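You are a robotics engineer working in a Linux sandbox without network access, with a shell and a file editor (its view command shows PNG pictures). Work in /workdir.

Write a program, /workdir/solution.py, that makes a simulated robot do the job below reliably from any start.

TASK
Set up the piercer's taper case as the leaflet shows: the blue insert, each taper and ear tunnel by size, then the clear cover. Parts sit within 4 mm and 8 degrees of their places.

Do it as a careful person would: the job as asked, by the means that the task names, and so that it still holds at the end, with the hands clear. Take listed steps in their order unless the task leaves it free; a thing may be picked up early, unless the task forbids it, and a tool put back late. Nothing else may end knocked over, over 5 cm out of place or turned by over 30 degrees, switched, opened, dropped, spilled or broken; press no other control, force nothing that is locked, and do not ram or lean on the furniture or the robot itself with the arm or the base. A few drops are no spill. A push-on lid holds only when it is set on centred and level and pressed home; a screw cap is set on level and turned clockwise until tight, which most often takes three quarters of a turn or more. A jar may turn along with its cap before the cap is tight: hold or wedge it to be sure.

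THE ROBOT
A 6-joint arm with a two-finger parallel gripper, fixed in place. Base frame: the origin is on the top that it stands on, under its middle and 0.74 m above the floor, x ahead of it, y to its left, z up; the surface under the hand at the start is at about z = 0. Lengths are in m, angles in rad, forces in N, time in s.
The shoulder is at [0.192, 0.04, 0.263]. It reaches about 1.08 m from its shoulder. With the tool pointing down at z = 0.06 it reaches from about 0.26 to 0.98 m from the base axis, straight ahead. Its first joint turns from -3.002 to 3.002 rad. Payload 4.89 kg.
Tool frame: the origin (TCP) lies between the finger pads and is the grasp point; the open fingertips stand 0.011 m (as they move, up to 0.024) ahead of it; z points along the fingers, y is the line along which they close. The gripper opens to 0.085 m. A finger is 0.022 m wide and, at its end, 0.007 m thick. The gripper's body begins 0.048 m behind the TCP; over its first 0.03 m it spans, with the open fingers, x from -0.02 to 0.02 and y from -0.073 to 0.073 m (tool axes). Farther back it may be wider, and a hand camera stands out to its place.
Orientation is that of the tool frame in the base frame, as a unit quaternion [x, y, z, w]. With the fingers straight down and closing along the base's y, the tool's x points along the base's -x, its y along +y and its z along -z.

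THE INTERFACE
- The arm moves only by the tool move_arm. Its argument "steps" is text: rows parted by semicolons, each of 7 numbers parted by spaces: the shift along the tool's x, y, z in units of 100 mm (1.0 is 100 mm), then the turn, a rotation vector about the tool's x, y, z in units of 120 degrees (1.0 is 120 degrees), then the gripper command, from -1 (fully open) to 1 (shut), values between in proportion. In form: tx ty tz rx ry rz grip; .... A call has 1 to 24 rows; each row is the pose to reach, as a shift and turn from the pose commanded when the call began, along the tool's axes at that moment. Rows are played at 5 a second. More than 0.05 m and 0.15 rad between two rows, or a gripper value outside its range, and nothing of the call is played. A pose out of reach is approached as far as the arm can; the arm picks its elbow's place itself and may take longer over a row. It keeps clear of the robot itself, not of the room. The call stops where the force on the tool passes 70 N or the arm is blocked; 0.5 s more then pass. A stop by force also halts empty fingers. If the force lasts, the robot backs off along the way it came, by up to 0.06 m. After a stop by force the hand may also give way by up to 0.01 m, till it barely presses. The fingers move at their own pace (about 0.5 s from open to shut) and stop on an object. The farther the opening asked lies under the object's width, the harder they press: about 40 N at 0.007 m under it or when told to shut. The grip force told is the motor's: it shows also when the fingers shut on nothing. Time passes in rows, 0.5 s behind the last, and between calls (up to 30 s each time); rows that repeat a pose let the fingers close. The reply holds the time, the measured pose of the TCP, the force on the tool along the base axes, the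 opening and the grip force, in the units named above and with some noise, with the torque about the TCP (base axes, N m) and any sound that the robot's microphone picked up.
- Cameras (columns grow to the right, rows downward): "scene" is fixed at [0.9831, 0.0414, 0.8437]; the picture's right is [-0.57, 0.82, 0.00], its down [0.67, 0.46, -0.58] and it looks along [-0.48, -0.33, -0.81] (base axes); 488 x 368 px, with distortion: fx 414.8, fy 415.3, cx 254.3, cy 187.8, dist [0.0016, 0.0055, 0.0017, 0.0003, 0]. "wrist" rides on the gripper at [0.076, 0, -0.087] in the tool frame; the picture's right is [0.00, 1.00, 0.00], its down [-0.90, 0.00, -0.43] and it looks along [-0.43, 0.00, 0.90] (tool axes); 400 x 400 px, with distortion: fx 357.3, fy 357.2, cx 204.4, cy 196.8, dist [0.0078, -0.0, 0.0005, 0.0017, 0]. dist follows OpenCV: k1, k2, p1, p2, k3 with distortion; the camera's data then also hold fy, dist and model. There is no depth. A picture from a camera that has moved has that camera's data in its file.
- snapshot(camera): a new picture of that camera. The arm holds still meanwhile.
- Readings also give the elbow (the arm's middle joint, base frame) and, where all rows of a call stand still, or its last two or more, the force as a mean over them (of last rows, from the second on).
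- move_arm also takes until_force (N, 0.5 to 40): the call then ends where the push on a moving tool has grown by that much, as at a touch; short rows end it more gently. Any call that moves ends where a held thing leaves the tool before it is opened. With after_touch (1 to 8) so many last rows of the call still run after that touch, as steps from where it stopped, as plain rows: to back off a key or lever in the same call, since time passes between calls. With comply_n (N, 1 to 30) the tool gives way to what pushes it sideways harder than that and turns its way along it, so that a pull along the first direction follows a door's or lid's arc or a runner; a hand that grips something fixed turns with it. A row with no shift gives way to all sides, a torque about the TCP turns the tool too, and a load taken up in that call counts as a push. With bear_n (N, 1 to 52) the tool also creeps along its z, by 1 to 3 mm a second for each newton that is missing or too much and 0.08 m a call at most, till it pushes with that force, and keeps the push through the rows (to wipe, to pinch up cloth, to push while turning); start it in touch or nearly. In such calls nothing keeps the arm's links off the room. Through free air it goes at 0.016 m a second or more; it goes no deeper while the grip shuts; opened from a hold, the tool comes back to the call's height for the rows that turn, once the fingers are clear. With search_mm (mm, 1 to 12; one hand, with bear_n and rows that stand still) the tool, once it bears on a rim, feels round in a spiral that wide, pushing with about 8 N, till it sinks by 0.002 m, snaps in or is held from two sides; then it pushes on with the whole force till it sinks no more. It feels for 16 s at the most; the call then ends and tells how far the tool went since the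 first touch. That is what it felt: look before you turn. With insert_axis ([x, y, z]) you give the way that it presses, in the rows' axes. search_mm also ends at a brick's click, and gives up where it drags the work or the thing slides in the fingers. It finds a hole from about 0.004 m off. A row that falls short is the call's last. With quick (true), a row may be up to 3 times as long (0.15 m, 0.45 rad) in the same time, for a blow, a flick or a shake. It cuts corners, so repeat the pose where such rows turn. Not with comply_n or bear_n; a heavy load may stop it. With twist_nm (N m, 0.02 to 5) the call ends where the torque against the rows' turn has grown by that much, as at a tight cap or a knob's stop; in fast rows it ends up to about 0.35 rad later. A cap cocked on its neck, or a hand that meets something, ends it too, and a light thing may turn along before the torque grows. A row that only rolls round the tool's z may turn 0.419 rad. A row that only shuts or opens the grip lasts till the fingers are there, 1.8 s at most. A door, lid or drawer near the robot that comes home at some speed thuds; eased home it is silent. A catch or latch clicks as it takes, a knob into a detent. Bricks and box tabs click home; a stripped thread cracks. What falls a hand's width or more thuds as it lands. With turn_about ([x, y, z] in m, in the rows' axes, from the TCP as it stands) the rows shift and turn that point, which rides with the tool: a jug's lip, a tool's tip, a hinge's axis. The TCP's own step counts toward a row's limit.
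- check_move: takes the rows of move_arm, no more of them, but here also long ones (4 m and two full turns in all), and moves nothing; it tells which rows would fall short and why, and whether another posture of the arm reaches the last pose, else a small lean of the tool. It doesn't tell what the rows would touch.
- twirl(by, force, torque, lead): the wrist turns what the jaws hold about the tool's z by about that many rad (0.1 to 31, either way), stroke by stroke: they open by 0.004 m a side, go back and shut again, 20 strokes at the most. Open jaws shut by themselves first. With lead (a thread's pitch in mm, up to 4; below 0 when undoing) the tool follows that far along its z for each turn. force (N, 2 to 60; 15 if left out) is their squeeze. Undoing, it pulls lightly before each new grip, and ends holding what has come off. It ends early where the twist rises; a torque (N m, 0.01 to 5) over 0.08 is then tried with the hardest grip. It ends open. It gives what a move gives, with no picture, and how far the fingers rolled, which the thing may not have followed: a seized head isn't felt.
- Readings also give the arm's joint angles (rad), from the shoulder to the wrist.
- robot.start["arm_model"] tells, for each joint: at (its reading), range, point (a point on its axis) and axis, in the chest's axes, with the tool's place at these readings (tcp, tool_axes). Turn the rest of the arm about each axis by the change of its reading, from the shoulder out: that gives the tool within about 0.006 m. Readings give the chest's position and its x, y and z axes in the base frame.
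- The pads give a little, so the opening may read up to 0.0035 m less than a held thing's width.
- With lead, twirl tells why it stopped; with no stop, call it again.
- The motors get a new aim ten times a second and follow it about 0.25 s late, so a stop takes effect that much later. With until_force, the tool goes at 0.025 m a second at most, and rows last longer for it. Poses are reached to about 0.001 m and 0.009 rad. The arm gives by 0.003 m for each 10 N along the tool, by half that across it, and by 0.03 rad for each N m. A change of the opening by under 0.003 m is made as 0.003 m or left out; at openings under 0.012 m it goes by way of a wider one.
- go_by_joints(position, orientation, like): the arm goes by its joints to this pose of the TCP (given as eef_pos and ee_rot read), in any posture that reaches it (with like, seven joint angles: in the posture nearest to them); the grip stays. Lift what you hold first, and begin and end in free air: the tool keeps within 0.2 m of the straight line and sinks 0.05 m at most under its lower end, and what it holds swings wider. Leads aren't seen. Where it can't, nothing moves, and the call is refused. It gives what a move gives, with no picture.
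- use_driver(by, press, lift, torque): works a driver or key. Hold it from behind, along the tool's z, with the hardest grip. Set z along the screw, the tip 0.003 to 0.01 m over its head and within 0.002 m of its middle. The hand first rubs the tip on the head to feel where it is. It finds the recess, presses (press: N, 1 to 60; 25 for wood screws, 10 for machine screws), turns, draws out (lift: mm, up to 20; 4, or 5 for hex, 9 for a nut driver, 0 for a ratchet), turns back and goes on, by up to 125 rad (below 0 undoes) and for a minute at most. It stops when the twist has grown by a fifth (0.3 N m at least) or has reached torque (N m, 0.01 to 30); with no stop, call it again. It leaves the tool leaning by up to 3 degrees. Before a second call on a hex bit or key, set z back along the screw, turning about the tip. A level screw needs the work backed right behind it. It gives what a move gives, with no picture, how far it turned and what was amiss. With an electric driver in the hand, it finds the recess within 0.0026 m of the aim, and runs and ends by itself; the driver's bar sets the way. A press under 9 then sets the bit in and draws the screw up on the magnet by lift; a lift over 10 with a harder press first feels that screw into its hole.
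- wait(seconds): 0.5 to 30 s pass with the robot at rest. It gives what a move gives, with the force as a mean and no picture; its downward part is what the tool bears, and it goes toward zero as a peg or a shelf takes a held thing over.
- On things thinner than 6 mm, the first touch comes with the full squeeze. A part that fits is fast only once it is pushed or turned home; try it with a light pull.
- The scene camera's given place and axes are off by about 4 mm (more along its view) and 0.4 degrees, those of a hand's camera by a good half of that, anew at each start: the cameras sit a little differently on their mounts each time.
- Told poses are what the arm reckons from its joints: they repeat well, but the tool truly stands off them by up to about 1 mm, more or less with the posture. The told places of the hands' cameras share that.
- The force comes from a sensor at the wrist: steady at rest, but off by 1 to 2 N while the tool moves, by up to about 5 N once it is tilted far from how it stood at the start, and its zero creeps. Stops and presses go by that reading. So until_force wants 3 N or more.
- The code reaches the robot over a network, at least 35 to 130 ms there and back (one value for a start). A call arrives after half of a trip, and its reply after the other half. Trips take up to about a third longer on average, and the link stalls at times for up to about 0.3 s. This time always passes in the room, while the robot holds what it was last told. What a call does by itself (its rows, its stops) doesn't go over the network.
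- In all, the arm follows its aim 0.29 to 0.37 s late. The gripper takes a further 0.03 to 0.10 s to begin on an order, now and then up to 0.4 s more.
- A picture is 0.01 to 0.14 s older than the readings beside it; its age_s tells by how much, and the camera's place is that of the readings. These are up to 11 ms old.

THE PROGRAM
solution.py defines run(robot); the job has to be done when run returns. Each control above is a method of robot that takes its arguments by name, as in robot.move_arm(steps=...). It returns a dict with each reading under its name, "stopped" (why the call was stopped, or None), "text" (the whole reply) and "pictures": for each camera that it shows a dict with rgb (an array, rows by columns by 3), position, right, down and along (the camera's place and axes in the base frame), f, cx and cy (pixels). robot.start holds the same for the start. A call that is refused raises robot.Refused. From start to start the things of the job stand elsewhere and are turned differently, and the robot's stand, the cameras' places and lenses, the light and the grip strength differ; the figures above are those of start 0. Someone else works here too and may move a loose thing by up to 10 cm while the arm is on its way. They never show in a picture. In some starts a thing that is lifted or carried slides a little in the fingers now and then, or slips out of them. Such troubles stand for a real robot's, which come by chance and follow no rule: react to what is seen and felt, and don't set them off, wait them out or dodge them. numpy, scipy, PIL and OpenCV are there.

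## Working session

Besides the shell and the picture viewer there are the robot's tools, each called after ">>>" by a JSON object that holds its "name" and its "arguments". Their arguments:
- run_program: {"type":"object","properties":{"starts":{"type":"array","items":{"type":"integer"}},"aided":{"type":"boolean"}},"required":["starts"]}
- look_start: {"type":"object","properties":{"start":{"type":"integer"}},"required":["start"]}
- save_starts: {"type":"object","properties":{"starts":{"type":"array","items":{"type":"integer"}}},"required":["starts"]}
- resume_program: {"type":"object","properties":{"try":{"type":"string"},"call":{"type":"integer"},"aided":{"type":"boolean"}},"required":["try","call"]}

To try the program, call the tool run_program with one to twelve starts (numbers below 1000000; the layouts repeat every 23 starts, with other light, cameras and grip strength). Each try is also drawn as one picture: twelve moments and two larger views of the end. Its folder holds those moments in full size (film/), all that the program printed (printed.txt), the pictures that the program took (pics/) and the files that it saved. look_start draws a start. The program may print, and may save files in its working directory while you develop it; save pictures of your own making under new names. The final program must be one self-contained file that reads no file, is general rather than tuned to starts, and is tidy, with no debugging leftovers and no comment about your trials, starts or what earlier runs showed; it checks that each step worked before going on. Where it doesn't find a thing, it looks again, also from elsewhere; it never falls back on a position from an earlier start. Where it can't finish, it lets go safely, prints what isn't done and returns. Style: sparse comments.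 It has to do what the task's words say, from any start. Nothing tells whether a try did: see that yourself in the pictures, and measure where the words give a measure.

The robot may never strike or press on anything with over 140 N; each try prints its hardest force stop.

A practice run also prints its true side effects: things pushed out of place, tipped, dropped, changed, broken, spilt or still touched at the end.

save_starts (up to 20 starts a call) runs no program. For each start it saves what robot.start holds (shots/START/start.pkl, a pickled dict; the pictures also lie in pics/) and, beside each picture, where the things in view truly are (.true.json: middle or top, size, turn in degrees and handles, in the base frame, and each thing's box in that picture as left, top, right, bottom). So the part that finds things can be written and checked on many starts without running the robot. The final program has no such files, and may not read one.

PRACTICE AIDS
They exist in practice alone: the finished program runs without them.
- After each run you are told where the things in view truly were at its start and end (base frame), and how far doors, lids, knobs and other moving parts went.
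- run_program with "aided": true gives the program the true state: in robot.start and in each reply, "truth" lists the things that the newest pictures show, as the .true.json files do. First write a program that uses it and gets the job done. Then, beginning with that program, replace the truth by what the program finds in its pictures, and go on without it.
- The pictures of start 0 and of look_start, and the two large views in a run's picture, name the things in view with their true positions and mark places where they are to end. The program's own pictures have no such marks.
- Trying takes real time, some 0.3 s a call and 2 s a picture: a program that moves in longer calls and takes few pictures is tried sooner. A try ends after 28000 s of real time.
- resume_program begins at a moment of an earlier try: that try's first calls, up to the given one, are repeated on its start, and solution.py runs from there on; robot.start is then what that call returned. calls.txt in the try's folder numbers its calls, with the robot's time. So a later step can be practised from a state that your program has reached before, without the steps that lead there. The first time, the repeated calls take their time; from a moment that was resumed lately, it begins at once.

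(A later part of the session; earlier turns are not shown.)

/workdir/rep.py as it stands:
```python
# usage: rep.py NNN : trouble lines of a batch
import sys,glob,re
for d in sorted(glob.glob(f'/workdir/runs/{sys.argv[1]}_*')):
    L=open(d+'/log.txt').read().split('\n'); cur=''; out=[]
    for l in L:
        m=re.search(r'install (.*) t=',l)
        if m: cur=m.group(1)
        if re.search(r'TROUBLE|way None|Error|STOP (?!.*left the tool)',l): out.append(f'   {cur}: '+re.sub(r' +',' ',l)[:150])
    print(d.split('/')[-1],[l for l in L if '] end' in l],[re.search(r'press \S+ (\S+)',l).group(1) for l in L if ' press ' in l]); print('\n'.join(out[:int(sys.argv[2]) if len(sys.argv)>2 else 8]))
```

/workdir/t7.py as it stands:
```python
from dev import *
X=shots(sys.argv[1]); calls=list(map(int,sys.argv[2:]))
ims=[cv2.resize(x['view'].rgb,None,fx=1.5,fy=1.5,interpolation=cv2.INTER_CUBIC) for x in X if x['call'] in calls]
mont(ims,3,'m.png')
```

```bash
cd /workdir && sed -n '248,275p;360,385p;475,487p' runs/018_start22/log.txt | grep -v " settle\|search" | cut -c1-200; python3 t7.py 018_start22 519 521 523 525 527 531 533
```

```text
[343] install 18 mm taper t=405.5 cpu=66
[352]  located 18 mm taper (935.6,-325.3,46.2) tilt 0 err [-0.4  0.7 -0.8] true tilt 0
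[352]  pick 18 mm taper t=415.1 cpu=66
[352]   chose (933.6,-326.4,48.9) yaw 30 lean 10 gap 37.5
[355]   track 18 mm taper True q 0.59 (936.4,-325.0,46.2) tilt 0 err [ 0.4  1.  -0.8] true tilt 0
[357]   feel False off [-0.3  0.2  0.3] mrad [-3.   1.6  4.2] F [0.7, 0.8, 1.5] T [-0.13, 0.13, 0.01]
[358]   opening 0.0 -> 19.5 40.9
[358]  place 18 mm taper t=424.4 cpu=67
[358]   chose (704.7,-81.6,47.4) yaw -134 lean 10 gap 19.8
[359]   way (2, 'level 55')
[362]   hold slid 0.0 [ 5.2  0.  43.2] lean 10.0 w 6.3 (703.3,-83.1,95.5) tilt 1 err [ 9.3 27.9 44.5] true tilt 44
[362]   track insert True q 0.71 (668.8,-118.2,11.5) yaw 45.7 tilt 0.0 err [-0.2 -0.2 -0.5] true yaw 46.0 tilt 0
[364]   hold slid 0.0 [ 5.2  0.  43.2] lean 10.0 w 6.3 (703.8,-83.7,94.4) tilt 1 err [ 9.8 28.3 44.4] true tilt 45
[364]   track insert True q 0.73 (668.7,-118.6,11.5) yaw 45.7 tilt 0.0 err [-0.3 -0.6 -0.5] true yaw 46.0 tilt 0
[365]   STOP stopped in row 3: the held thing left the tool; the commanded pose is now the measured one | [] F [-0.6, -0.1, 0.3] T [-0.02, -0.07, 0.03]
[365]   TROUBLE in place : the move ended early (stopped in row 3: the held thing left the tool)
[366] opening 14.0 -> 14.1 0.0
[367] released
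[367] install 18 mm taper t=436.9 cpu=67
[377]  CHECK would fall short: row 5, 6, 7 (row 5: joint 6 at its end (1 is at the shoulder); short by 0.009 m and 2.059 rad; another posture of the arm reaches the last pose)
[378]  CHECK would fall short: row 5, 6, 7, 8 (row 5: joint 6 at its end (1 is at the shoulder); short by 0.001 m and 2.147 rad; another posture of the arm reaches the last pose)
[379]  CHECK would fall short: row 6, 7, 8 (row 6: joint 6 at its end (1 is at the shoulder); short by 0.002 m and 2.025 rad; another posture of the arm reaches the last pose)
[380]  CHECK would fall short: row 6, 7, 8, 9 (row 6: joint 6 at its end (1 is at the shoulder); short by 0.002 m and 1.99 rad; another posture of the arm reaches the last pose)
[381]  CHECK would fall short: row 5, 6, 7 (row 5: joint 6 at its end (1 is at the shoulder); short by 0.008 m and 2.059 rad; another posture of the arm reaches the last pose)
[382]  CHECK would fall short: row 5, 6, 7, 8 (row 5: joint 6 at its end (1 is at the shoulder); short by 0.001 m and 2.147 rad; another posture of the arm reaches the last pose)
[383]  CHECK would fall short: row 6, 7, 8 (row 6: joint 6 at its end (1 is at the shoulder); short by 0.002 m and 2.025 rad; another posture of the arm reaches the last pose)
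[518]   CHECK would fall short: row 6, 7, 8 (row 6: joint 6 at its end (1 is at the shoulder); short by 0.001 m and 2.147 rad; another posture of the arm reaches the last pose)
[519]   CHECK would fall short: row 6, 7, 8, 9 (row 6: joint 6 at its end (1 is at the shoulder); short by 0.002 m and 2.042 rad; another posture of the arm reaches the last pose)
[520]   CHECK would fall short: row 5, 6, 7 (row 5: joint 6 at its end (1 is at the shoulder); short by 0.004 m and 2.164 rad; another posture of the arm reaches the last pose)
[521]   CHECK would fall short: row 5, 6, 7, 8 (row 5: joint 6 at its end (1 is at the shoulder); short by 0.002 m and 2.217 rad; another posture of the arm reaches the last pose)
[522]   CHECK would fall short: row 6, 7, 8 (row 6: joint 6 at its end (1 is at the shoulder); short by 0.001 m and 2.147 rad; another posture of the arm reaches the last pose)
[523]   CHECK would fall short: row 6, 7, 8, 9 (row 6: joint 6 at its end (1 is at the shoulder); short by 0.002 m and 2.042 rad; another posture of the arm reaches the last pose)
[524]   CHECK would fall short: row 5, 6, 7 (row 5: joint 6 at its end (1 is at the shoulder); short by 0.004 m and 2.164 rad; another posture of the arm reaches the last pose)
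[525]   CHECK would fall short: row 5, 6, 7, 8 (row 5: joint 6 at its end (1 is at the shoulder); short by 0.002 m and 2.217 rad; another posture of the arm reaches the last pose)
[526]   CHECK would fall short: row 6, 7, 8 (row 6: joint 6 at its end (1 is at the shoulder); short by 0.001 m and 2.147 rad; another posture of the arm reaches the last pose)
[527]   CHECK would fall short: row 6, 7, 8, 9 (row 6: joint 6 at its end (1 is at the shoulder); short by 0.002 m and 2.042 rad; another posture of the arm reaches the last pose)
[527]   way None
[527]   TROUBLE in pick : there is no free way
[527] install 18 mm taper t=532.3 cpu=101
[536]  located 18 mm taper (709.9,-118.9,13.3) tilt 99 err [-0.1  0.1  0.3] true tilt 99
[536]  pick 18 mm taper t=562.1 cpu=102
[536]   chose nothing
[536]   chose nothing
[536]   chose nothing
[536]   chose nothing
[536]   chose nothing
[536]   chose nothing
[536]   TROUBLE in pick : there is no room for the fingers at the 18 mm taper
[536] install 18 mm taper t=562.1 cpu=127
[545]  located 18 mm taper (709.7,-119.0,13.0) tilt 99 err [-0.3  0.   0. ] true tilt 99
[629] install 18 mm taper t=669.3 cpu=172
[638]  located 18 mm taper (709.7,-118.9,13.1) tilt 99 err [-0.3  0.1  0.1] true tilt 99
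[638]  pick 18 mm taper t=699.4 cpu=173
[638]   chose nothing
[638]   chose nothing
[638]   chose nothing
[638]   chose nothing
[638]   chose (711.2,-117.3,32.4) yaw -132 lean 30 gap -2.3
[641]   track 18 mm taper True q 0.44 (709.4,-119.5,13.1) tilt 99 err [-0.6 -0.5  0.1] true tilt 99
[643]   feel True off [ 0.7 -0.3 13.3] mrad [-2.5 -6.3 -1.5] F [-1.4, -1.6, 0.1] T [0.1, -0.19, 0.08]
[643]   TROUBLE in pick : something is in the way at the 18 mm taper
[643] install 18 mm taper t=726.4 cpu=192
```

View /workdir/m.png

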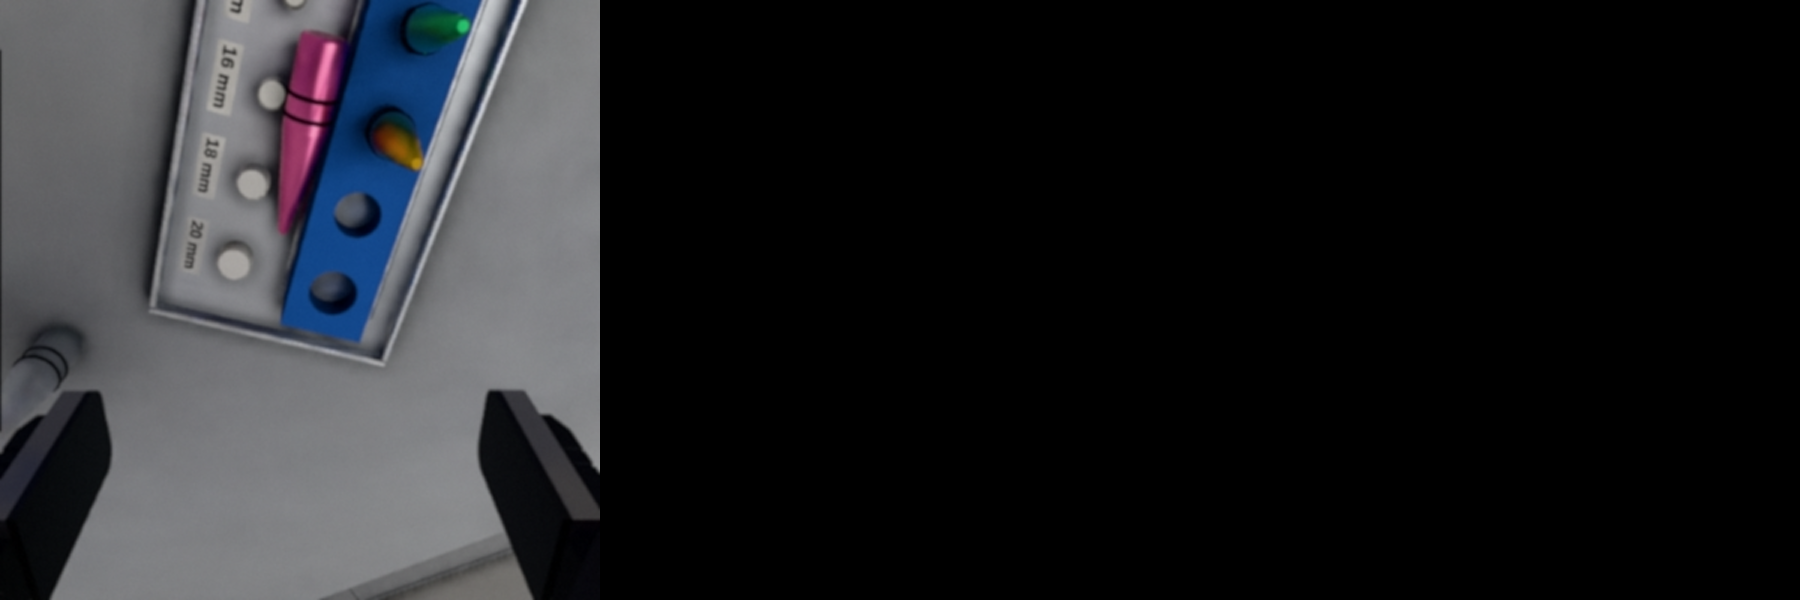

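>>> {"name": "run_program", "arguments": {"starts": [70,73,76,78,79,80,82,83,87,88,89,90], "aided": true}}

```text
start 70: the program ran to its end; ended at 1111 s after 571 calls; force stops 0; side effects: none; picture: runs/023_start70/film.png
truly, at the start (base frame, m): taper case middle [0.609, -0.06, 0.007], turned 108.0 degrees; taper insert middle [0.621, -0.286, 0.008], turned -169.0 degrees; taper middle [0.812, -0.14, 0.041], turned -179.0 degrees; ear tunnel middle [0.341, -0.169, 0.014], turned -160.0 degrees; taper middle [0.758, -0.199, 0.042], turned -179.0 degrees; ear tunnel middle [0.419, -0.096, 0.007], turned 103.0 degrees; taper middle [0.869, -0.196, 0.044], turned -179.0 degrees; ear tunnel middle [0.282, -0.166, 0.014], turned 156.0 degrees; taper middle [0.868, -0.138, 0.045], turned -179.0 degrees; ear tunnel middle [0.313, -0.227, 0.009], turned -168.0 degrees; taper middle [0.814, -0.198, 0.047], turned -179.0 degrees; ear tunnel middle [0.422, -0.175, 0.011], turned -67.0 degrees; taper middle [0.742, -0.052, 0.042], turned -178.0 degrees; ear tunnel middle [0.417, 0.065, 0.008], turned 105.0 degrees; case cover middle [0.332, -0.328, 0.058], turned 166.0 degrees; drip board middle [0.332, -0.144, 0.003], turned -160.0 degrees
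truly, at the end (base frame, m): taper case middle [0.607, -0.057, 0.007], turned 109.0 degrees; taper insert middle [0.586, -0.064, 0.012], turned 109.0 degrees; taper middle [0.615, -0.147, 0.039], turned -115.0 degrees; ear tunnel middle [0.658, -0.133, 0.012], turned -157.0 degrees; taper middle [0.604, -0.117, 0.04], turned -85.0 degrees; ear tunnel middle [0.648, -0.102, 0.012], turned -145.0 degrees; taper middle [0.593, -0.084, 0.042], turned -115.0 degrees; ear tunnel middle [0.637, -0.07, 0.012], turned -111.0 degrees; taper middle [0.582, -0.052, 0.043], turned -83.0 degrees; ear tunnel middle [0.625, -0.038, 0.012], turned -16.0 degrees; taper middle [0.571, -0.017, 0.045], turned -85.0 degrees; ear tunnel middle [0.615, -0.003, 0.012], turned 20.0 degrees; taper middle [0.558, 0.018, 0.046], turned -83.0 degrees; ear tunnel middle [0.602, 0.032, 0.012], turned -82.0 degrees; case cover middle [0.607, -0.056, 0.062], turned 109.0 degrees; drying rack middle [0.813, -0.169, 0.009], turned -179.0 degrees
The case is set up.

start 73: the program ran to its end; ended at 966 s after 497 calls; force stops 0; side effects: none; picture: runs/023_start73/film.png
truly, at the start (base frame, m): taper case middle [0.695, -0.147, 0.007], turned 91.0 degrees; taper insert middle [0.717, -0.351, 0.008], turned -24.0 degrees; taper middle [0.936, -0.112, 0.041], turned -156.0 degrees; ear tunnel middle [0.446, -0.303, 0.008], turned -1.0 degrees; taper middle [0.908, -0.188, 0.042], turned -156.0 degrees; ear tunnel middle [0.517, -0.188, 0.014], turned 80.0 degrees; taper middle [1.011, -0.142, 0.044], turned -156.0 degrees; ear tunnel middle [0.416, -0.096, 0.014], turned 112.0 degrees; taper middle [0.987, -0.089, 0.045], turned -156.0 degrees; ear tunnel middle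 [0.351, -0.292, 0.008], turned 68.0 degrees; taper middle [0.959, -0.165, 0.047], turned -156.0 degrees; ear tunnel middle [0.517, -0.312, 0.008], turned -42.0 degrees; taper middle [0.885, -0.135, 0.048], turned -156.0 degrees; ear tunnel middle [0.467, -0.128, 0.014], turned -19.0 degrees; case cover middle [0.425, -0.406, 0.058], turned 0.0 degrees; drip board middle [0.443, -0.159, 0.003], turned 152.0 degrees
truly, at the end (base frame, m): taper case middle [0.694, -0.147, 0.007], turned 90.0 degrees; taper insert middle [0.673, -0.147, 0.012], turned 90.0 degrees; taper middle [0.674, -0.235, 0.039], turned -125.0 degrees; ear tunnel middle [0.719, -0.234, 0.012], turned -106.0 degrees; taper middle [0.674, -0.203, 0.04], turned -125.0 degrees; ear tunnel middle [0.719, -0.203, 0.012], turned 105.0 degrees; taper middle [0.673, -0.169, 0.042], turned 83.0 degrees; ear tunnel middle [0.718, -0.169, 0.012], turned 111.0 degrees; taper middle [0.673, -0.134, 0.043], turned 114.0 degrees; ear tunnel middle [0.718, -0.134, 0.012], turned 5.0 degrees; taper middle [0.673, -0.099, 0.045], turned -66.0 degrees; ear tunnel middle [0.718, -0.098, 0.012], turned -117.0 degrees; taper middle [0.673, -0.061, 0.046], turned -65.0 degrees; ear tunnel middle [0.718, -0.061, 0.012], turned 16.0 degrees; case cover middle [0.695, -0.148, 0.062], turned -90.0 degrees; leaflet middle [0.797, -0.534, 0.133], turned -178.0 degrees
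The case is set up.

start 76: the program ran to its end; ended at 2067 s after 1045 calls; force stops 0; side effects: none; picture: runs/023_start76/film.png
truly, at the start (base frame, m): taper case middle [0.659, -0.144, 0.007], turned -49.0 degrees; taper insert middle [0.667, -0.345, 0.008], turned 2.0 degrees; taper middle [0.915, -0.226, 0.041], turned -173.0 degrees; ear tunnel middle [0.385, -0.217, 0.014], turned 179.0 degrees; taper middle [0.867, -0.291, 0.042], turned -173.0 degrees; ear tunnel middle [0.525, -0.311, 0.008], turned 129.0 degrees; taper middle [0.978, -0.277, 0.044], turned -173.0 degrees; ear tunnel middle [0.375, -0.08, 0.008], turned 87.0 degrees; taper middle [0.971, -0.219, 0.045], turned -173.0 degrees; ear tunnel middle [0.343, -0.225, 0.014], turned 66.0 degrees; taper middle [0.922, -0.284, 0.047], turned -173.0 degrees; ear tunnel middle [0.425, -0.25, 0.012], turned 36.0 degrees; taper middle [0.881, -0.123, 0.042], turned -75.0 degrees; ear tunnel middle [0.397, -0.129, 0.011], turned 34.0 degrees; case cover middle [0.359, -0.372, 0.058], turned -165.0 degrees
truly, at the end (base frame, m): taper case middle [0.66, -0.144, 0.007], turned -49.0 degrees; taper insert middle [0.677, -0.13, 0.012], turned -49.0 degrees; taper middle [0.618, -0.063, 0.039], turned -86.0 degrees; ear tunnel middle [0.584, -0.093, 0.012], turned 174.0 degrees; taper middle [0.641, -0.087, 0.04], turned 93.0 degrees; ear tunnel middle [0.605, -0.118, 0.012], turned 100.0 degrees; taper middle [0.663, -0.113, 0.042], turned -72.0 degrees; ear tunnel middle [0.628, -0.144, 0.012], turned 52.0 degrees; taper middle [0.685, -0.14, 0.043], turned 18.0 degrees; ear tunnel middle [0.65, -0.17, 0.012], turned 37.0 degrees; taper middle [0.708, -0.167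, 0.045], turned -87.0 degrees; ear tunnel middle [0.674, -0.197, 0.012], turned -163.0 degrees; taper middle [0.733, -0.194, 0.046], turned 11.0 degrees; ear tunnel middle [0.541, -0.281, 0.011], turned -30.0 degrees; case cover middle [0.359, -0.372, 0.058], turned -165.0 degrees; drip board middle [0.386, -0.19, 0.003], turned 179.0 degrees
Trying again, as the load slipped.
Trying again, as the 20 mm ear tunnel is no longer where it was.
Trying again, as the 20 mm ear tunnel is no longer where it was.
Trying again, as the 20 mm ear tunnel is no longer where it was.
Trying again, as the 20 mm ear tunnel is no longer where it was.
Trying again, as the 20 mm ear tunnel is no longer where it was.
Trying again, as the 20 mm ear tunnel is no longer where it was.
Trying again, as the 20 mm ear tunnel is no longer where it was.
Trying again, as the 20 mm ear tunnel is no longer where it was.
Stopped, as the 20 mm ear tunnel could not be put in.
Not in place: 20 mm ear tunnel, cover

start 78: the program ran to its end; ended at 1153 s after 571 calls; force stops 0; side effects: none; picture: runs/023_start78/film.png
truly, at the start (base frame, m): taper case middle [0.643, -0.198, 0.007], turned 62.0 degrees; taper insert middle [0.657, -0.39, 0.008], turned -173.0 degrees; taper middle [0.889, -0.219, 0.041], turned 160.0 degrees; ear tunnel middle [0.389, -0.227, 0.014], turned 178.0 degrees; taper middle [0.816, -0.254, 0.042], turned 160.0 degrees; ear tunnel middle [0.522, -0.01, 0.008], turned -101.0 degrees; taper middle [0.921, -0.293, 0.044], turned 160.0 degrees; ear tunnel middle [0.344, -0.166, 0.014], turned -172.0 degrees; taper middle [0.941, -0.239, 0.045], turned 160.0 degrees; ear tunnel middle [0.335, -0.226, 0.014], turned 178.0 degrees; taper middle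 [0.869, -0.273, 0.047], turned 160.0 degrees; ear tunnel middle [0.468, -0.211, 0.014], turned 172.0 degrees; taper middle [0.886, -0.105, 0.011], turned 163.0 degrees; ear tunnel middle [0.472, -0.015, 0.008], turned 83.0 degrees; case cover middle [0.366, -0.362, 0.058], turned 168.0 degrees
truly, at the end (base frame, m): taper case middle [0.643, -0.197, 0.007], turned 62.0 degrees; taper insert middle [0.624, -0.187, 0.012], turned 62.0 degrees; taper middle [0.583, -0.264, 0.039], turned -153.0 degrees; ear tunnel middle [0.623, -0.286, 0.012], turned -22.0 degrees; taper middle [0.598, -0.236, 0.04], turned 73.0 degrees; ear tunnel middle [0.638, -0.258, 0.012], turned -104.0 degrees; taper middle [0.613, -0.206, 0.042], turned -154.0 degrees; ear tunnel middle [0.654, -0.227, 0.012], turned -141.0 degrees; taper middle [0.63, -0.176, 0.043], turned -125.0 degrees; ear tunnel middle [0.67, -0.197, 0.012], turned 141.0 degrees; taper middle [0.647, -0.143, 0.045], turned 57.0 degrees; ear tunnel middle [0.687, -0.165, 0.012], turned 149.0 degrees; taper middle [0.663, -0.111, 0.046], turned -39.0 degrees; ear tunnel middle [0.704, -0.132, 0.012], turned 90.0 degrees; case cover middle [0.643, -0.198, 0.062], turned -118.0 degrees; leaflet middle [0.721, -0.538, 0.133], turned -180.0 degrees
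Trying again, as the load slipped.
The case is set up.

start 79: the program ran to its end; ended at 1103 s after 541 calls; force stops 0; side effects: none; picture: runs/023_start79/film.png
truly, at the start (base frame, m): taper case middle [0.637, -0.08, 0.007], turned -65.0 degrees; taper insert middle [0.568, -0.263, 0.008], turned 2.0 degrees; taper middle [0.871, -0.17, 0.041], turned 171.0 degrees; ear tunnel middle [0.348, -0.156, 0.014], turned 108.0 degrees; taper middle [0.807, -0.219, 0.042], turned 171.0 degrees; ear tunnel middle [0.46, -0.011, 0.008], turned 144.0 degrees; taper middle [0.917, -0.236, 0.044], turned 171.0 degrees; ear tunnel middle [0.332, -0.053, 0.008], turned 117.0 degrees; taper middle [0.926, -0.179, 0.045], turned 171.0 degrees; ear tunnel middle [0.306, -0.178, 0.014], turned -180.0 degrees; taper middle [0.862, -0.228, 0.047], turned 171.0 degrees; ear tunnel middle [0.414, -0.178, 0.014], turned -180.0 degrees; taper middle [0.841, -0.08, 0.042], turned 30.0 degrees; ear tunnel middle [0.391, -0.056, 0.008], turned -178.0 degrees; case cover middle [0.293, -0.284, 0.058], turned -174.0 degrees; twine reel middle [0.24, -0.51, 0.03], turned 130.0 degrees
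truly, at the end (base frame, m): taper case middle [0.639, -0.081, 0.007], turned -65.0 degrees; taper insert middle [0.658, -0.071, 0.012], turned -65.0 degrees; taper middle [0.621, 0.008, 0.039], turned -103.0 degrees; ear tunnel middle [0.58, -0.011, 0.012], turned -91.0 degrees; taper middle [0.635, -0.02, 0.04], turned 77.0 degrees; ear tunnel middle [0.593, -0.04, 0.012], turned 138.0 degrees; taper middle [0.648, -0.051, 0.042], turned 77.0 degrees; ear tunnel middle [0.607, -0.07, 0.012], turned 73.0 degrees; taper middle [0.664, -0.083, 0.043], turned 77.0 degrees; ear tunnel middle [0.622, -0.103, 0.012], turned -81.0 degrees; taper middle [0.679, -0.115, 0.045], turned 76.0 degrees; ear tunnel middle [0.638, -0.136, 0.012], turned -160.0 degrees; taper middle [0.695, -0.148, 0.046], turned 116.0 degrees; ear tunnel middle [0.653, -0.169, 0.012], turned -148.0 degrees; case cover middle [0.639, -0.082, 0.062], turned 115.0 degrees; drying rack middle [0.866, -0.199, 0.009], turned 171.0 degrees
Trying again, as the insert is no longer where it was.
The case is set up.

start 80: the program ran to its end; ended at 991 s after 522 calls; force stops 0; side effects: none; picture: runs/023_start80/film.png
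truly, at the start (base frame, m): taper case middle [0.604, -0.103, 0.007], turned -75.0 degrees; taper insert middle [0.665, -0.356, 0.008], turned -163.0 degrees; taper middle [0.907, -0.219, 0.041], turned -154.0 degrees; ear tunnel middle [0.41, -0.228, 0.014], turned -180.0 degrees; taper middle [0.882, -0.295, 0.042], turned -154.0 degrees; ear tunnel middle [0.464, -0.174, 0.014], turned -180.0 degrees; taper middle [0.983, -0.247, 0.044], turned -154.0 degrees; ear tunnel middle [0.318, -0.059, 0.008], turned 77.0 degrees; taper middle [0.958, -0.194, 0.045], turned -154.0 degrees; ear tunnel middle [0.298, -0.185, 0.008], turned 36.0 degrees; taper middle [0.933, -0.271, 0.047], turned -154.0 degrees; ear tunnel middle [0.464, -0.228, 0.014], turned -180.0 degrees; taper middle [0.76, -0.207, 0.042], turned 82.0 degrees; ear tunnel middle [0.392, -0.106, 0.008], turned -122.0 degrees; case cover middle [0.369, -0.336, 0.058], turned -174.0 degrees; drip board middle [0.41, -0.201, 0.003], turned -180.0 degrees
truly, at the end (base frame, m): taper case middle [0.606, -0.105, 0.007], turned -74.0 degrees; taper insert middle [0.627, -0.099, 0.012], turned -75.0 degrees; taper middle [0.603, -0.014, 0.039], turned -35.0 degrees; ear tunnel middle [0.559, -0.027, 0.012], turned 89.0 degrees; taper middle [0.612, -0.045, 0.04], turned -64.0 degrees; ear tunnel middle [0.567, -0.057, 0.012], turned -157.0 degrees; taper middle [0.621, -0.078, 0.042], turned 26.0 degrees; ear tunnel middle [0.577, -0.09, 0.012], turned 53.0 degrees; taper middle [0.63, -0.112, 0.043], turned 131.0 degrees; ear tunnel middle [0.586, -0.124, 0.012], turned 69.0 degrees; taper middle [0.639, -0.146, 0.045], turned -64.0 degrees; ear tunnel middle [0.596, -0.159, 0.012], turned -85.0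 degrees; taper middle [0.649, -0.182, 0.046], turned 173.0 degrees; ear tunnel middle [0.605, -0.194, 0.012], turned -87.0 degrees; case cover middle [0.606, -0.105, 0.062], turned 106.0 degrees; drip board middle [0.41, -0.201, 0.003], turned -180.0 degrees
Trying again, as the 18 mm ear tunnel is no longer where it was.
The case is set up.

start 82: the program ran to its end; ended at 1032 s after 537 calls; force stops 0; side effects: none; picture: runs/023_start82/film.png
truly, at the start (base frame, m): taper case middle [0.616, -0.19, 0.007], turned 179.0 degrees; taper insert middle [0.651, -0.339, 0.008], turned -26.0 degrees; taper middle [0.877, -0.246, 0.041], turned 167.0 degrees; ear tunnel middle [0.334, -0.199, 0.014], turned -52.0 degrees; taper middle [0.809, -0.29, 0.042], turned 167.0 degrees; ear tunnel middle [0.422, -0.174, 0.014], turned 76.0 degrees; taper middle [0.919, -0.315, 0.044], turned 167.0 degrees; ear tunnel middle [0.274, -0.279, 0.008], turned 167.0 degrees; taper middle [0.932, -0.259, 0.045], turned 167.0 degrees; ear tunnel middle [0.301, -0.184, 0.014], turned 64.0 degrees; taper middle [0.864, -0.303, 0.047], turned 167.0 degrees; ear tunnel middle [0.458, -0.204, 0.012], turned 152.0 degrees; taper middle [0.751, -0.031, 0.042], turned -7.0 degrees; ear tunnel middle [0.35, -0.127, 0.014], turned 12.0 degrees; case cover middle [0.341, -0.39, 0.058], turned -166.0 degrees
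truly, at the end (base frame, m): taper case middle [0.615, -0.19, 0.007], turned 178.0 degrees; taper insert middle [0.615, -0.212, 0.012], turned 178.0 degrees; taper middle [0.702, -0.215, 0.039], turned -134.0 degrees; ear tunnel middle [0.703, -0.168, 0.012], turned 19.0 degrees; taper middle [0.671, -0.215, 0.04], turned -134.0 degrees; ear tunnel middle [0.672, -0.168, 0.012], turned 45.0 degrees; taper middle [0.637, -0.213, 0.042], turned 144.0 degrees; ear tunnel middle [0.638, -0.167, 0.012], turned 155.0 degrees; taper middle [0.602, -0.212, 0.043], turned -105.0 degrees; ear tunnel middle [0.603, -0.166, 0.012], turned 62.0 degrees; taper middle [0.566, -0.211, 0.045], turned -105.0 degrees; ear tunnel middle [0.567, -0.165, 0.012], turned -159.0 degrees; taper middle [0.528, -0.21, 0.046], turned 81.0 degrees; ear tunnel middle [0.529, -0.163, 0.012], turned 1.0 degrees; case cover middle [0.616, -0.191, 0.062], turned 179.0 degrees; drying rack middle [0.871, -0.274, 0.009], turned 167.0 degrees
Trying again, as the insert is no longer where it was.
The case is set up.

start 83: the program ran to its end; ended at 976 s after 497 calls; force stops 0; side effects: none; picture: runs/023_start83/film.png
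truly, at the start (base frame, m): taper case middle [0.579, -0.073, 0.007], turned -65.0 degrees; taper insert middle [0.551, -0.332, 0.008], turned -30.0 degrees; taper middle [0.842, -0.174, 0.041], turned 177.0 degrees; ear tunnel middle [0.339, -0.242, 0.014], turned -169.0 degrees; taper middle [0.783, -0.229, 0.042], turned 177.0 degrees; ear tunnel middle [0.435, -0.035, 0.008], turned -107.0 degrees; taper middle [0.894, -0.235, 0.044], turned 177.0 degrees; ear tunnel middle [0.265, -0.061, 0.008], turned -115.0 degrees; taper middle [0.898, -0.178, 0.045], turned 177.0 degrees; ear tunnel middle [0.286, -0.253, 0.014], turned -169.0 degrees; taper middle [0.839, -0.232, 0.047], turned 177.0 degrees; ear tunnel middle [0.403, -0.229, 0.014], turned 144.0 degrees; taper middle [0.74, -0.072, 0.042], turned -96.0 degrees; ear tunnel middle [0.357, -0.02, 0.008], turned 37.0 degrees; case cover middle [0.267, -0.399, 0.058], turned 179.0 degrees; leaflet middle [0.693, -0.529, 0.133], turned 179.0 degrees
truly, at the end (base frame, m): taper case middle [0.579, -0.073, 0.007], turned -65.0 degrees; taper insert middle [0.599, -0.064, 0.012], turned -65.0 degrees; taper middle [0.562, 0.015, 0.039], turned -99.0 degrees; ear tunnel middle [0.52, -0.004, 0.012], turned -174.0 degrees; taper middle [0.575, -0.014, 0.04], turned -99.0 degrees; ear tunnel middle [0.534, -0.033, 0.012], turned -156.0 degrees; taper middle [0.59, -0.044, 0.042], turned -99.0 degrees; ear tunnel middle [0.547, -0.064, 0.012], turned 135.0 degrees; taper middle [0.604, -0.076, 0.043], turned -99.0 degrees; ear tunnel middle [0.562, -0.095, 0.012], turned 162.0 degrees; taper middle [0.62, -0.109, 0.045], turned -98.0 degrees; ear tunnel middle [0.578, -0.128, 0.012], turned 114.0 degrees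; taper middle [0.636, -0.142, 0.046], turned -13.0 degrees; ear tunnel middle [0.595, -0.161, 0.012], turned 67.0 degrees; case cover middle [0.579, -0.074, 0.062], turned 115.0 degrees; drying rack middle [0.84, -0.203, 0.009], turned 177.0 degrees
The case is set up.

start 87: the program ran to its end; ended at 1310 s after 656 calls; force stops 0; side effects: none; picture: runs/023_start87/film.png
truly, at the start (base frame, m): taper case middle [0.709, -0.142, 0.007], turned 1.0 degrees; taper insert middle [0.686, -0.3, 0.008], turned -176.0 degrees; taper middle [0.944, -0.213, 0.041], turned 179.0 degrees; ear tunnel middle [0.562, -0.201, 0.008], turned 158.0 degrees; taper middle [0.887, -0.27, 0.042], turned 179.0 degrees; ear tunnel middle [0.532, -0.272, 0.008], turned -163.0 degrees; taper middle [0.999, -0.272, 0.044], turned 179.0 degrees; ear tunnel middle [0.34, -0.066, 0.008], turned 20.0 degrees; taper middle [1.0, -0.215, 0.045], turned 179.0 degrees; ear tunnel middle [0.378, -0.198, 0.011], turned 19.0 degrees; taper middle [0.943, -0.271, 0.047], turned 179.0 degrees; ear tunnel middle [0.47, -0.2, 0.011], turned -171.0 degrees; taper middle [0.926, -0.112, 0.042], turned -3.0 degrees; ear tunnel middle [0.403, -0.146, 0.014], turned -121.0 degrees; case cover middle [0.42, -0.386, 0.058], turned -13.0 degrees; drip board middle [0.421, -0.138, 0.003], turned 178.0 degrees
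truly, at the end (base frame, m): taper case middle [0.706, -0.142, 0.007], turned 2.0 degrees; taper insert middle [0.706, -0.12, 0.012], turned 2.0 degrees; taper middle [0.618, -0.123, 0.039], turned -61.0 degrees; ear tunnel middle [0.618, -0.168, 0.012], turned 57.0 degrees; taper middle [0.65, -0.122, 0.04], turned 45.0 degrees; ear tunnel middle [0.651, -0.167, 0.012], turned -171.0 degrees; taper middle [0.685, -0.12, 0.042], turned -14.0 degrees; ear tunnel middle [0.685, -0.166, 0.012], turned -101.0 degrees; taper middle [0.72, -0.12, 0.043], turned 46.0 degrees; ear tunnel middle [0.719, -0.165, 0.012], turned -132.0 degrees; taper middle [0.755, -0.118, 0.045], turned 62.0 degrees; ear tunnel middle [0.755, -0.164, 0.012], turned -16.0 degrees; taper middle [0.792, -0.118, 0.046], turned -91.0 degrees; ear tunnel middle [0.793, -0.163, 0.012], turned -85.0 degrees; case cover middle [0.705, -0.142, 0.062], turned 2.0 degrees; drying rack middle [0.943, -0.242, 0.009], turned 179.0 degrees
Trying again, as the insert is no longer where it was.
The case is set up.

start 88: the program ran to its end; ended at 1032 s after 530 calls; force stops 0; side effects: none; picture: runs/023_start88/film.png
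truly, at the start (base frame, m): taper case middle [0.648, -0.152, 0.007], turned -60.0 degrees; taper insert middle [0.621, -0.341, 0.008], turned -177.0 degrees; taper middle [0.883, -0.207, 0.041], turned 171.0 degrees; ear tunnel middle [0.413, -0.256, 0.014], turned 179.0 degrees; taper middle [0.819, -0.255, 0.042], turned 171.0 degrees; ear tunnel middle [0.501, -0.16, 0.008], turned -110.0 degrees; taper middle [0.929, -0.273, 0.044], turned 171.0 degrees; ear tunnel middle [0.385, -0.127, 0.008], turned -158.0 degrees; taper middle [0.938, -0.216, 0.045], turned 171.0 degrees; ear tunnel middle [0.39, -0.261, 0.014], turned 46.0 degrees; taper middle [0.874, -0.264, 0.047], turned 171.0 degrees; ear tunnel middle [0.504, -0.231, 0.008], turned -107.0 degrees; taper middle [0.878, -0.134, 0.042], turned -74.0 degrees; ear tunnel middle [0.473, -0.106, 0.008], turned 64.0 degrees; case cover middle [0.349, -0.354, 0.058], turned 179.0 degrees; twine reel middle [0.29, -0.56, 0.03], turned 130.0 degrees
truly, at the end (base frame, m): taper case middle [0.65, -0.152, 0.007], turned -60.0 degrees; taper insert middle [0.668, -0.141, 0.012], turned -60.0 degrees; taper middle [0.623, -0.066, 0.039], turned -98.0 degrees; ear tunnel middle [0.584, -0.088, 0.012], turned -23.0 degrees; taper middle [0.64, -0.093, 0.04], turned 85.0 degrees; ear tunnel middle [0.6, -0.115, 0.012], turned 81.0 degrees; taper middle [0.657, -0.122, 0.042], turned 64.0 degrees; ear tunnel middle [0.617, -0.145, 0.012], turned 148.0 degrees; taper middle [0.674, -0.153, 0.043], turned -97.0 degrees; ear tunnel middle [0.635, -0.175, 0.012], turned 135.0 degrees; taper middle [0.694, -0.184, 0.045], turned 82.0 degrees; ear tunnel middle [0.654, -0.206, 0.012], turned -111.0 degrees;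 taper middle [0.711, -0.216, 0.046], turned 18.0 degrees; ear tunnel middle [0.672, -0.239, 0.012], turned 100.0 degrees; case cover middle [0.65, -0.153, 0.062], turned 121.0 degrees; drying rack middle [0.878, -0.235, 0.009], turned 171.0 degrees
Trying again, as the load slipped.
The case is set up.

start 89: the program ran to its end; ended at 1058 s after 552 calls; force stops 0; side effects: none; picture: runs/023_start89/film.png
truly, at the start (base frame, m): taper case middle [0.497, -0.137, 0.007], turned -83.0 degrees; taper insert middle [0.493, -0.33, 0.008], turned 169.0 degrees; taper middle [0.802, -0.242, 0.041], turned 143.0 degrees; ear tunnel middle [0.198, -0.279, 0.014], turned -167.0 degrees; taper middle [0.722, -0.255, 0.042], turned 143.0 degrees; taper middle [0.811, -0.322, 0.044], turned 143.0 degrees; ear tunnel middle [0.174, -0.218, 0.011], turned -1.0 degrees; taper middle [0.847, -0.276, 0.045], turned 143.0 degrees; ear tunnel middle [0.136, -0.287, 0.008], turned 145.0 degrees; taper middle [0.767, -0.288, 0.047], turned 143.0 degrees; ear tunnel middle [0.304, -0.255, 0.014], turned -94.0 degrees; taper middle [0.6, -0.034, 0.042], turned 64.0 degrees; ear tunnel middle [0.251, -0.194, 0.012], turned -156.0 degrees; drying rack middle [0.784, -0.265, 0.009], turned 143.0 degrees
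truly, at the end (base frame, m): taper case middle [0.497, -0.139, 0.007], turned -82.0 degrees; taper insert middle [0.519, -0.136, 0.012], turned -83.0 degrees; taper middle [0.508, -0.048, 0.039], turned -120.0 degrees; ear tunnel middle [0.462, -0.054, 0.012], turned 171.0 degrees; taper middle [0.512, -0.08, 0.04], turned -120.0 degrees; ear tunnel middle [0.466, -0.086, 0.012], turned -39.0 degrees; taper middle [0.517, -0.115, 0.042], turned -136.0 degrees; ear tunnel middle [0.471, -0.119, 0.012], turned 158.0 degrees; taper middle [0.52, -0.148, 0.043], turned -119.0 degrees; ear tunnel middle [0.475, -0.155, 0.012], turned -12.0 degrees; taper middle [0.525, -0.184, 0.045], turned -135.0 degrees; ear tunnel middle [0.479, -0.19, 0.012], turned -112.0 degrees; taper middle [0.53, -0.222, 0.046], turned 146.0 degrees; ear tunnel middle [0.485, -0.226, 0.012], turned 163.0 degrees; case cover middle [0.497, -0.139, 0.062], turned 98.0 degrees; leaflet middle [0.684, -0.494, 0.133], turned -176.0 degrees
The case is set up.

start 90: the program ran to its end; ended at 943 s after 496 calls; force stops 0; side effects: none; picture: runs/023_start90/film.png
truly, at the start (base frame, m): taper case middle [0.609, -0.231, 0.007], turned -179.0 degrees; taper insert middle [0.595, -0.347, 0.008], turned -5.0 degrees; taper middle [0.874, -0.278, 0.041], turned 144.0 degrees; ear tunnel middle [0.38, -0.254, 0.014], turned 51.0 degrees; taper middle [0.795, -0.292, 0.042], turned 144.0 degrees; ear tunnel middle [0.585, -0.009, 0.008], turned -115.0 degrees; taper middle [0.885, -0.358, 0.044], turned 144.0 degrees; ear tunnel middle [0.32, -0.138, 0.008], turned -2.0 degrees; taper middle [0.919, -0.312, 0.045], turned 144.0 degrees; ear tunnel middle [0.213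, -0.254, 0.008], turned 110.0 degrees; taper middle [0.84, -0.325, 0.047], turned 144.0 degrees; ear tunnel middle [0.417, -0.271, 0.014], turned -1.0 degrees; taper middle [0.662, -0.024, 0.042], turned -75.0 degrees; ear tunnel middle [0.451, -0.055, 0.008], turned -163.0 degrees; case cover middle [0.32, -0.363, 0.058], turned -178.0 degrees; drip board middle [0.354, -0.22, 0.003], turned 179.0 degrees
truly, at the end (base frame, m): taper case middle [0.609, -0.232, 0.007], turned -179.0 degrees; taper insert middle [0.61, -0.253, 0.012], turned -179.0 degrees; taper middle [0.697, -0.251, 0.039], turned 56.0 degrees; ear tunnel middle [0.697, -0.206, 0.012], turned -144.0 degrees; taper middle [0.666, -0.252, 0.04], turned -141.0 degrees; ear tunnel middle [0.665, -0.207, 0.012], turned -154.0 degrees; taper middle [0.631, -0.254, 0.042], turned -123.0 degrees; ear tunnel middle [0.631, -0.207, 0.012], turned -47.0 degrees; taper middle [0.597, -0.254, 0.043], turned -125.0 degrees; ear tunnel middle [0.596, -0.207, 0.012], turned 111.0 degrees; taper middle [0.561, -0.254, 0.045], turned 57.0 degrees; ear tunnel middle [0.56, -0.208, 0.012], turned -26.0 degrees; taper middle [0.524, -0.255, 0.046], turned -167.0 degrees; ear tunnel middle [0.523, -0.209, 0.012], turned -127.0 degrees; case cover middle [0.61, -0.231, 0.062], turned -179.0 degrees; drying rack middle [0.857, -0.302, 0.009], turned 144.0 degrees
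The case is set up.
```

```bash
cd /workdir && python3 rep.py 023 3 | cut -c1-170; awk '/install 20 mm ear tunnel/{f=1} f' runs/023_start76/log.txt | cut -c1-190 | head -70
```

```text
023_start70 ['[571] end 1111.1 cpu=84'] ['-1.7', '-0.1']

023_start73 ['[497] end 965.6 cpu=66'] ['0.1', '-0.1']

023_start76 ['[1045] end 2067.2 cpu=238'] ['-0.3']
   20 mm ear tunnel: [489] TROUBLE in set_down : the load slipped w 0.0 at [ 496.4 -219. 82.3]
   20 mm ear tunnel: [560] TROUBLE in pick : the 20 mm ear tunnel is no longer where it was w 34.8 at [ 484.7 -243. 68.8]
   20 mm ear tunnel: [603] TROUBLE in pick : the 20 mm ear tunnel is no longer where it was w 34.3 at [ 543. -274.5 68.9]
023_start78 ['[571] end 1152.8 cpu=85'] ['-0.1', '0.1']
   10 mm ear tunnel: [312] TROUBLE in place : the load slipped w 0.0 at [ 536.8 -263.3 129.6]
023_start79 ['[541] end 1102.8 cpu=70'] ['-0.3', '-0.1']
   insert: [53] TROUBLE in pick : the insert is no longer where it was w 49.2 at [ 567.6 -263.1 59.6]
023_start80 ['[522] end 991.4 cpu=69'] ['-1.4', '-0.3']
   18 mm ear tunnel: [399] TROUBLE in pick : the 18 mm ear tunnel is no longer where it was w 32.8 at [ 464.7 -229.1 67.4]
023_start82 ['[537] end 1032.1 cpu=74'] ['-2.3', '0.0']
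   insert: [50] TROUBLE in pick : the insert is no longer where it was w 49.1 at [ 651. -338.9 60.1]
023_start83 ['[497] end 975.5 cpu=82'] ['-2.0', '0.0']

023_start87 ['[656] end 1310.0 cpu=120'] ['-2.1', '0.2']
   insert: [103] TROUBLE in pick : the insert is no longer where it was w 49.2 at [ 686. -300.9 60.7]
023_start88 ['[530] end 1032.4 cpu=84'] ['-2.0', '-0.1']
   14 mm taper: [159] TROUBLE in place : the load slipped w 6.8 at [ 910.7 -264.1 147.5]
023_start89 ['[552] end 1057.8 cpu=86'] ['-2.2', '0.1']

023_start90 ['[496] end 943.0 cpu=71'] ['-1.1', '-0.1']

[472] install 20 mm ear tunnel t=933.2 cpu=121
[478]   settle 20 mm ear tunnel q 0.70 (397.0,-128.3,11.3) tilt 19 err [-0.   0.7  0.3] true tilt 18
[478]  located 20 mm ear tunnel (397.0,-128.3,11.3) tilt 19 err [-0.   0.7  0.3] true tilt 18
[480]  track cover True q 0.45 (359.0,-372.0,58.0) yaw 14.9 tilt 0.0 err [-0. -0.  0.] true yaw -165.0 tilt 0
[480]  pick 20 mm ear tunnel t=947.2 cpu=122
[480]   chose (397.0,-128.3,30.4) yaw 95 lean 0 gap 20.6
[483]   track 20 mm ear tunnel True q 0.47 (397.1,-128.1,11.3) tilt 19 err [0.1 0.9 0.3] true tilt 18
[486]   opening 0.0 -> 23.6 45.0
[486]  chose (536.8,-254.4,26.1) yaw -60 lean 19 gap 14.3
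[486]  way (2, 'level 55')
[489]  STOP stopped in row 7: the held thing left the tool; the commanded pose is now the measured one | [] F [0.5, -0.7, -0.2] T [0.09, 0.04, 0.03]
[489]  TROUBLE in set_down : the load slipped w 0.0 at [ 496.4 -219.    82.3]
[490] opening 14.0 -> 13.9 0.1
[491] released
[491] install 20 mm ear tunnel t=972.1 cpu=124
[497]   settle 20 mm ear tunnel q 0.08 (488.5,-229.6,8.0) tilt 0 err [ 8.5 17.4 -3. ] true tilt 90
[503]  search 20 mm ear tunnel q 0.43 (482.6,-249.7,11.2) tilt 86 err [ 2.6 -2.7  0.2] true tilt 90 cpu=128
[509]   settle 20 mm ear tunnel q 0.44 (480.2,-248.1,10.1) tilt 91 err [ 0.2 -1.1 -0.9] true tilt 90
[509]  search 20 mm ear tunnel q 0.40 (476.6,-233.4,11.3) tilt 90 err [-3.4 13.6  0.3] true tilt 90 cpu=128
[515]   settle 20 mm ear tunnel q 0.45 (476.8,-242.2,11.0) tilt 88 err [-3.2  4.8 -0. ] true tilt 90
[515]  search 20 mm ear tunnel q 0.25 (642.9,-207.5,12.0) tilt 0 err [162.9  39.5   1. ] true tilt 90 cpu=129
[521]   settle 20 mm ear tunnel q 0.23 (653.5,-215.3,12.0) tilt 0 err [173.5  31.7   1. ] true tilt 90
[521]  survey t=1027.0 cpu=129
[543]  search 20 mm ear tunnel q 0.45 (756.9,-211.7,11.1) tilt 23 err [276.9  35.3   0.1] true tilt 90 cpu=135
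[549]   settle 20 mm ear tunnel q 0.35 (752.2,-205.5,13.2) tilt 28 err [272.2  41.5   2.2] true tilt 90
[549]  search 20 mm ear tunnel q 0.44 (483.4,-247.0,8.4) tilt 92 err [ 3.4 -0.  -2.6] true tilt 90 cpu=136
[555]   settle 20 mm ear tunnel q 0.58 (479.0,-247.0,12.2) tilt 92 err [-1.   0.   1.2] true tilt 90
[555]  located 20 mm ear tunnel (479.0,-247.0,12.2) tilt 92 err [-1.   0.   1.2] true tilt 90
[557]  track cover True q 0.59 (358.9,-372.0,58.0) yaw 15.0 tilt 0.0 err [-0.1 -0.   0. ] true yaw -165.0 tilt 0
[557]  pick 20 mm ear tunnel t=1085.0 cpu=136
[557]   chose (485.1,-242.9,27.6) yaw -146 lean 35 gap 0.1
[560]   track 20 mm ear tunnel False q 0.22 (479.0,-247.0,12.2) tilt 92 err [-1.   0.   1.2] true tilt 90
[560]   TROUBLE in pick : the 20 mm ear tunnel is no longer where it was w 34.8 at [ 484.7 -243.    68.8]
[560] install 20 mm ear tunnel t=1092.3 cpu=137
[567]   settle 20 mm ear tunnel q 0.56 (479.3,-246.3,11.7) tilt 89 err [-0.7  0.7  0.7] true tilt 90
[567]  located 20 mm ear tunnel (479.3,-246.3,11.7) tilt 89 err [-0.7  0.7  0.7] true tilt 90
[569]  track cover True q 0.52 (359.7,-372.1,58.0) yaw 15.3 tilt 0.0 err [ 0.7 -0.1  0. ] true yaw -165.0 tilt 0
[569]  pick 20 mm ear tunnel t=1107.0 cpu=138
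[569]   chose (478.7,-245.4,26.2) yaw -57 lean 5 gap 2.5
[572]   track 20 mm ear tunnel True q 0.49 (479.0,-246.0,11.7) tilt 89 err [-1.   1.   0.7] true tilt 90
[575]   opening 0.0 -> 16.1 44.5
[575]  chose (540.8,-280.5,26.1) yaw -30 lean -2 gap 16.1
[575]  way (2, 'level 55')
[578]  feel 4 off [ 0.2 -0.   2.7] mrad [-6.3 -2.3  2.7] F [-0.7, -0.7, 1.0] T [0.08, -0.13, -0.01]
[579]  opening 22.1 -> 22.3 0.0
[580]  released
[580] install 20 mm ear tunnel t=1138.0 cpu=144
[586]   settle 20 mm ear tunnel q 0.43 (540.2,-279.5,10.6) tilt 87 err [ 0.2  0.5 -0.4] true tilt 90
[592]  search 20 mm ear tunnel q 0.42 (543.6,-281.5,13.3) tilt 90 err [ 3.6 -1.5  2.3] true tilt 90 cpu=147
[598]   settle 20 mm ear tunnel q 0.52 (539.8,-279.7,12.0) tilt 90 err [-0.2  0.3  1. ] true tilt 90
[598]  located 20 mm ear tunnel (539.8,-279.7,12.0) tilt 90 err [-0.2  0.3  1. ] true tilt 90
[600]  track cover True q 0.55 (358.8,-372.2,58.0) yaw 14.9 tilt 0.0 err [-0.2 -0.2  0. ] true yaw -165.0 tilt 0
[600]  pick 20 mm ear tunnel t=1175.4 cpu=148
[600]   chose (542.9,-274.2,28.1) yaw -120 lean 30 gap 15.5
[603]   track 20 mm ear tunnel False q 0.27 (539.8,-279.7,12.0) tilt 90 err [-0.2  0.3  1. ] true tilt 90
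[603]   TROUBLE in pick : the 20 mm ear tunnel is no longer where it was w 34.3 at [ 543.  -274.5   68.9]
[603] install 20 mm ear tunnel t=1182.8 cpu=148
[610]   settle 20 mm ear tunnel q 0.47 (539.8,-279.0,12.1) tilt 88 err [-0.2  1.   1.1] true tilt 90
[617]  search 20 mm ear tunnel q 0.41 (543.5,-282.3,12.7) tilt 88 err [ 3.5 -2.3  1.7] true tilt 90 cpu=151
[623]   settle 20 mm ear tunnel q 0.52 (540.0,-279.1,11.6) tilt 86 err [-0.   0.9  0.6] true tilt 90
[623]  located 20 mm ear tunnel (540.0,-279.1,11.6) tilt 86 err [-0.   0.9  0.6] true tilt 90
[625]  track cover True q 0.56 (358.9,-372.3,58.0) yaw 15.0 tilt 0.0 err [-0.1 -0.3  0. ] true yaw -165.0 tilt 0
[625]  pick 20 mm ear tunnel t=1226.8 cpu=152
[625]   chose (540.0,-279.1,24.7) yaw -29 lean 0 gap 14.3
[628]   track 20 mm ear tunnel True q 0.48 (540.1,-279.0,11.6) tilt 86 err [0.1 1.  0.6] true tilt 90
[631]   opening 0.0 -> 16.1 44.8
[631]  chose (540.0,-280.0,25.3) yaw -30 lean 0 gap 15.5
[631]  way (2, 'level 55')
[633]  feel 4 off [-0.1  0.   1.7] mrad [ 3.9  2.8 -1.6] F [-0.2, -0.4, 0.5] T [0.04, -0.06, 0.03]
[634]  opening 22.1 -> 22.3 0.1
```

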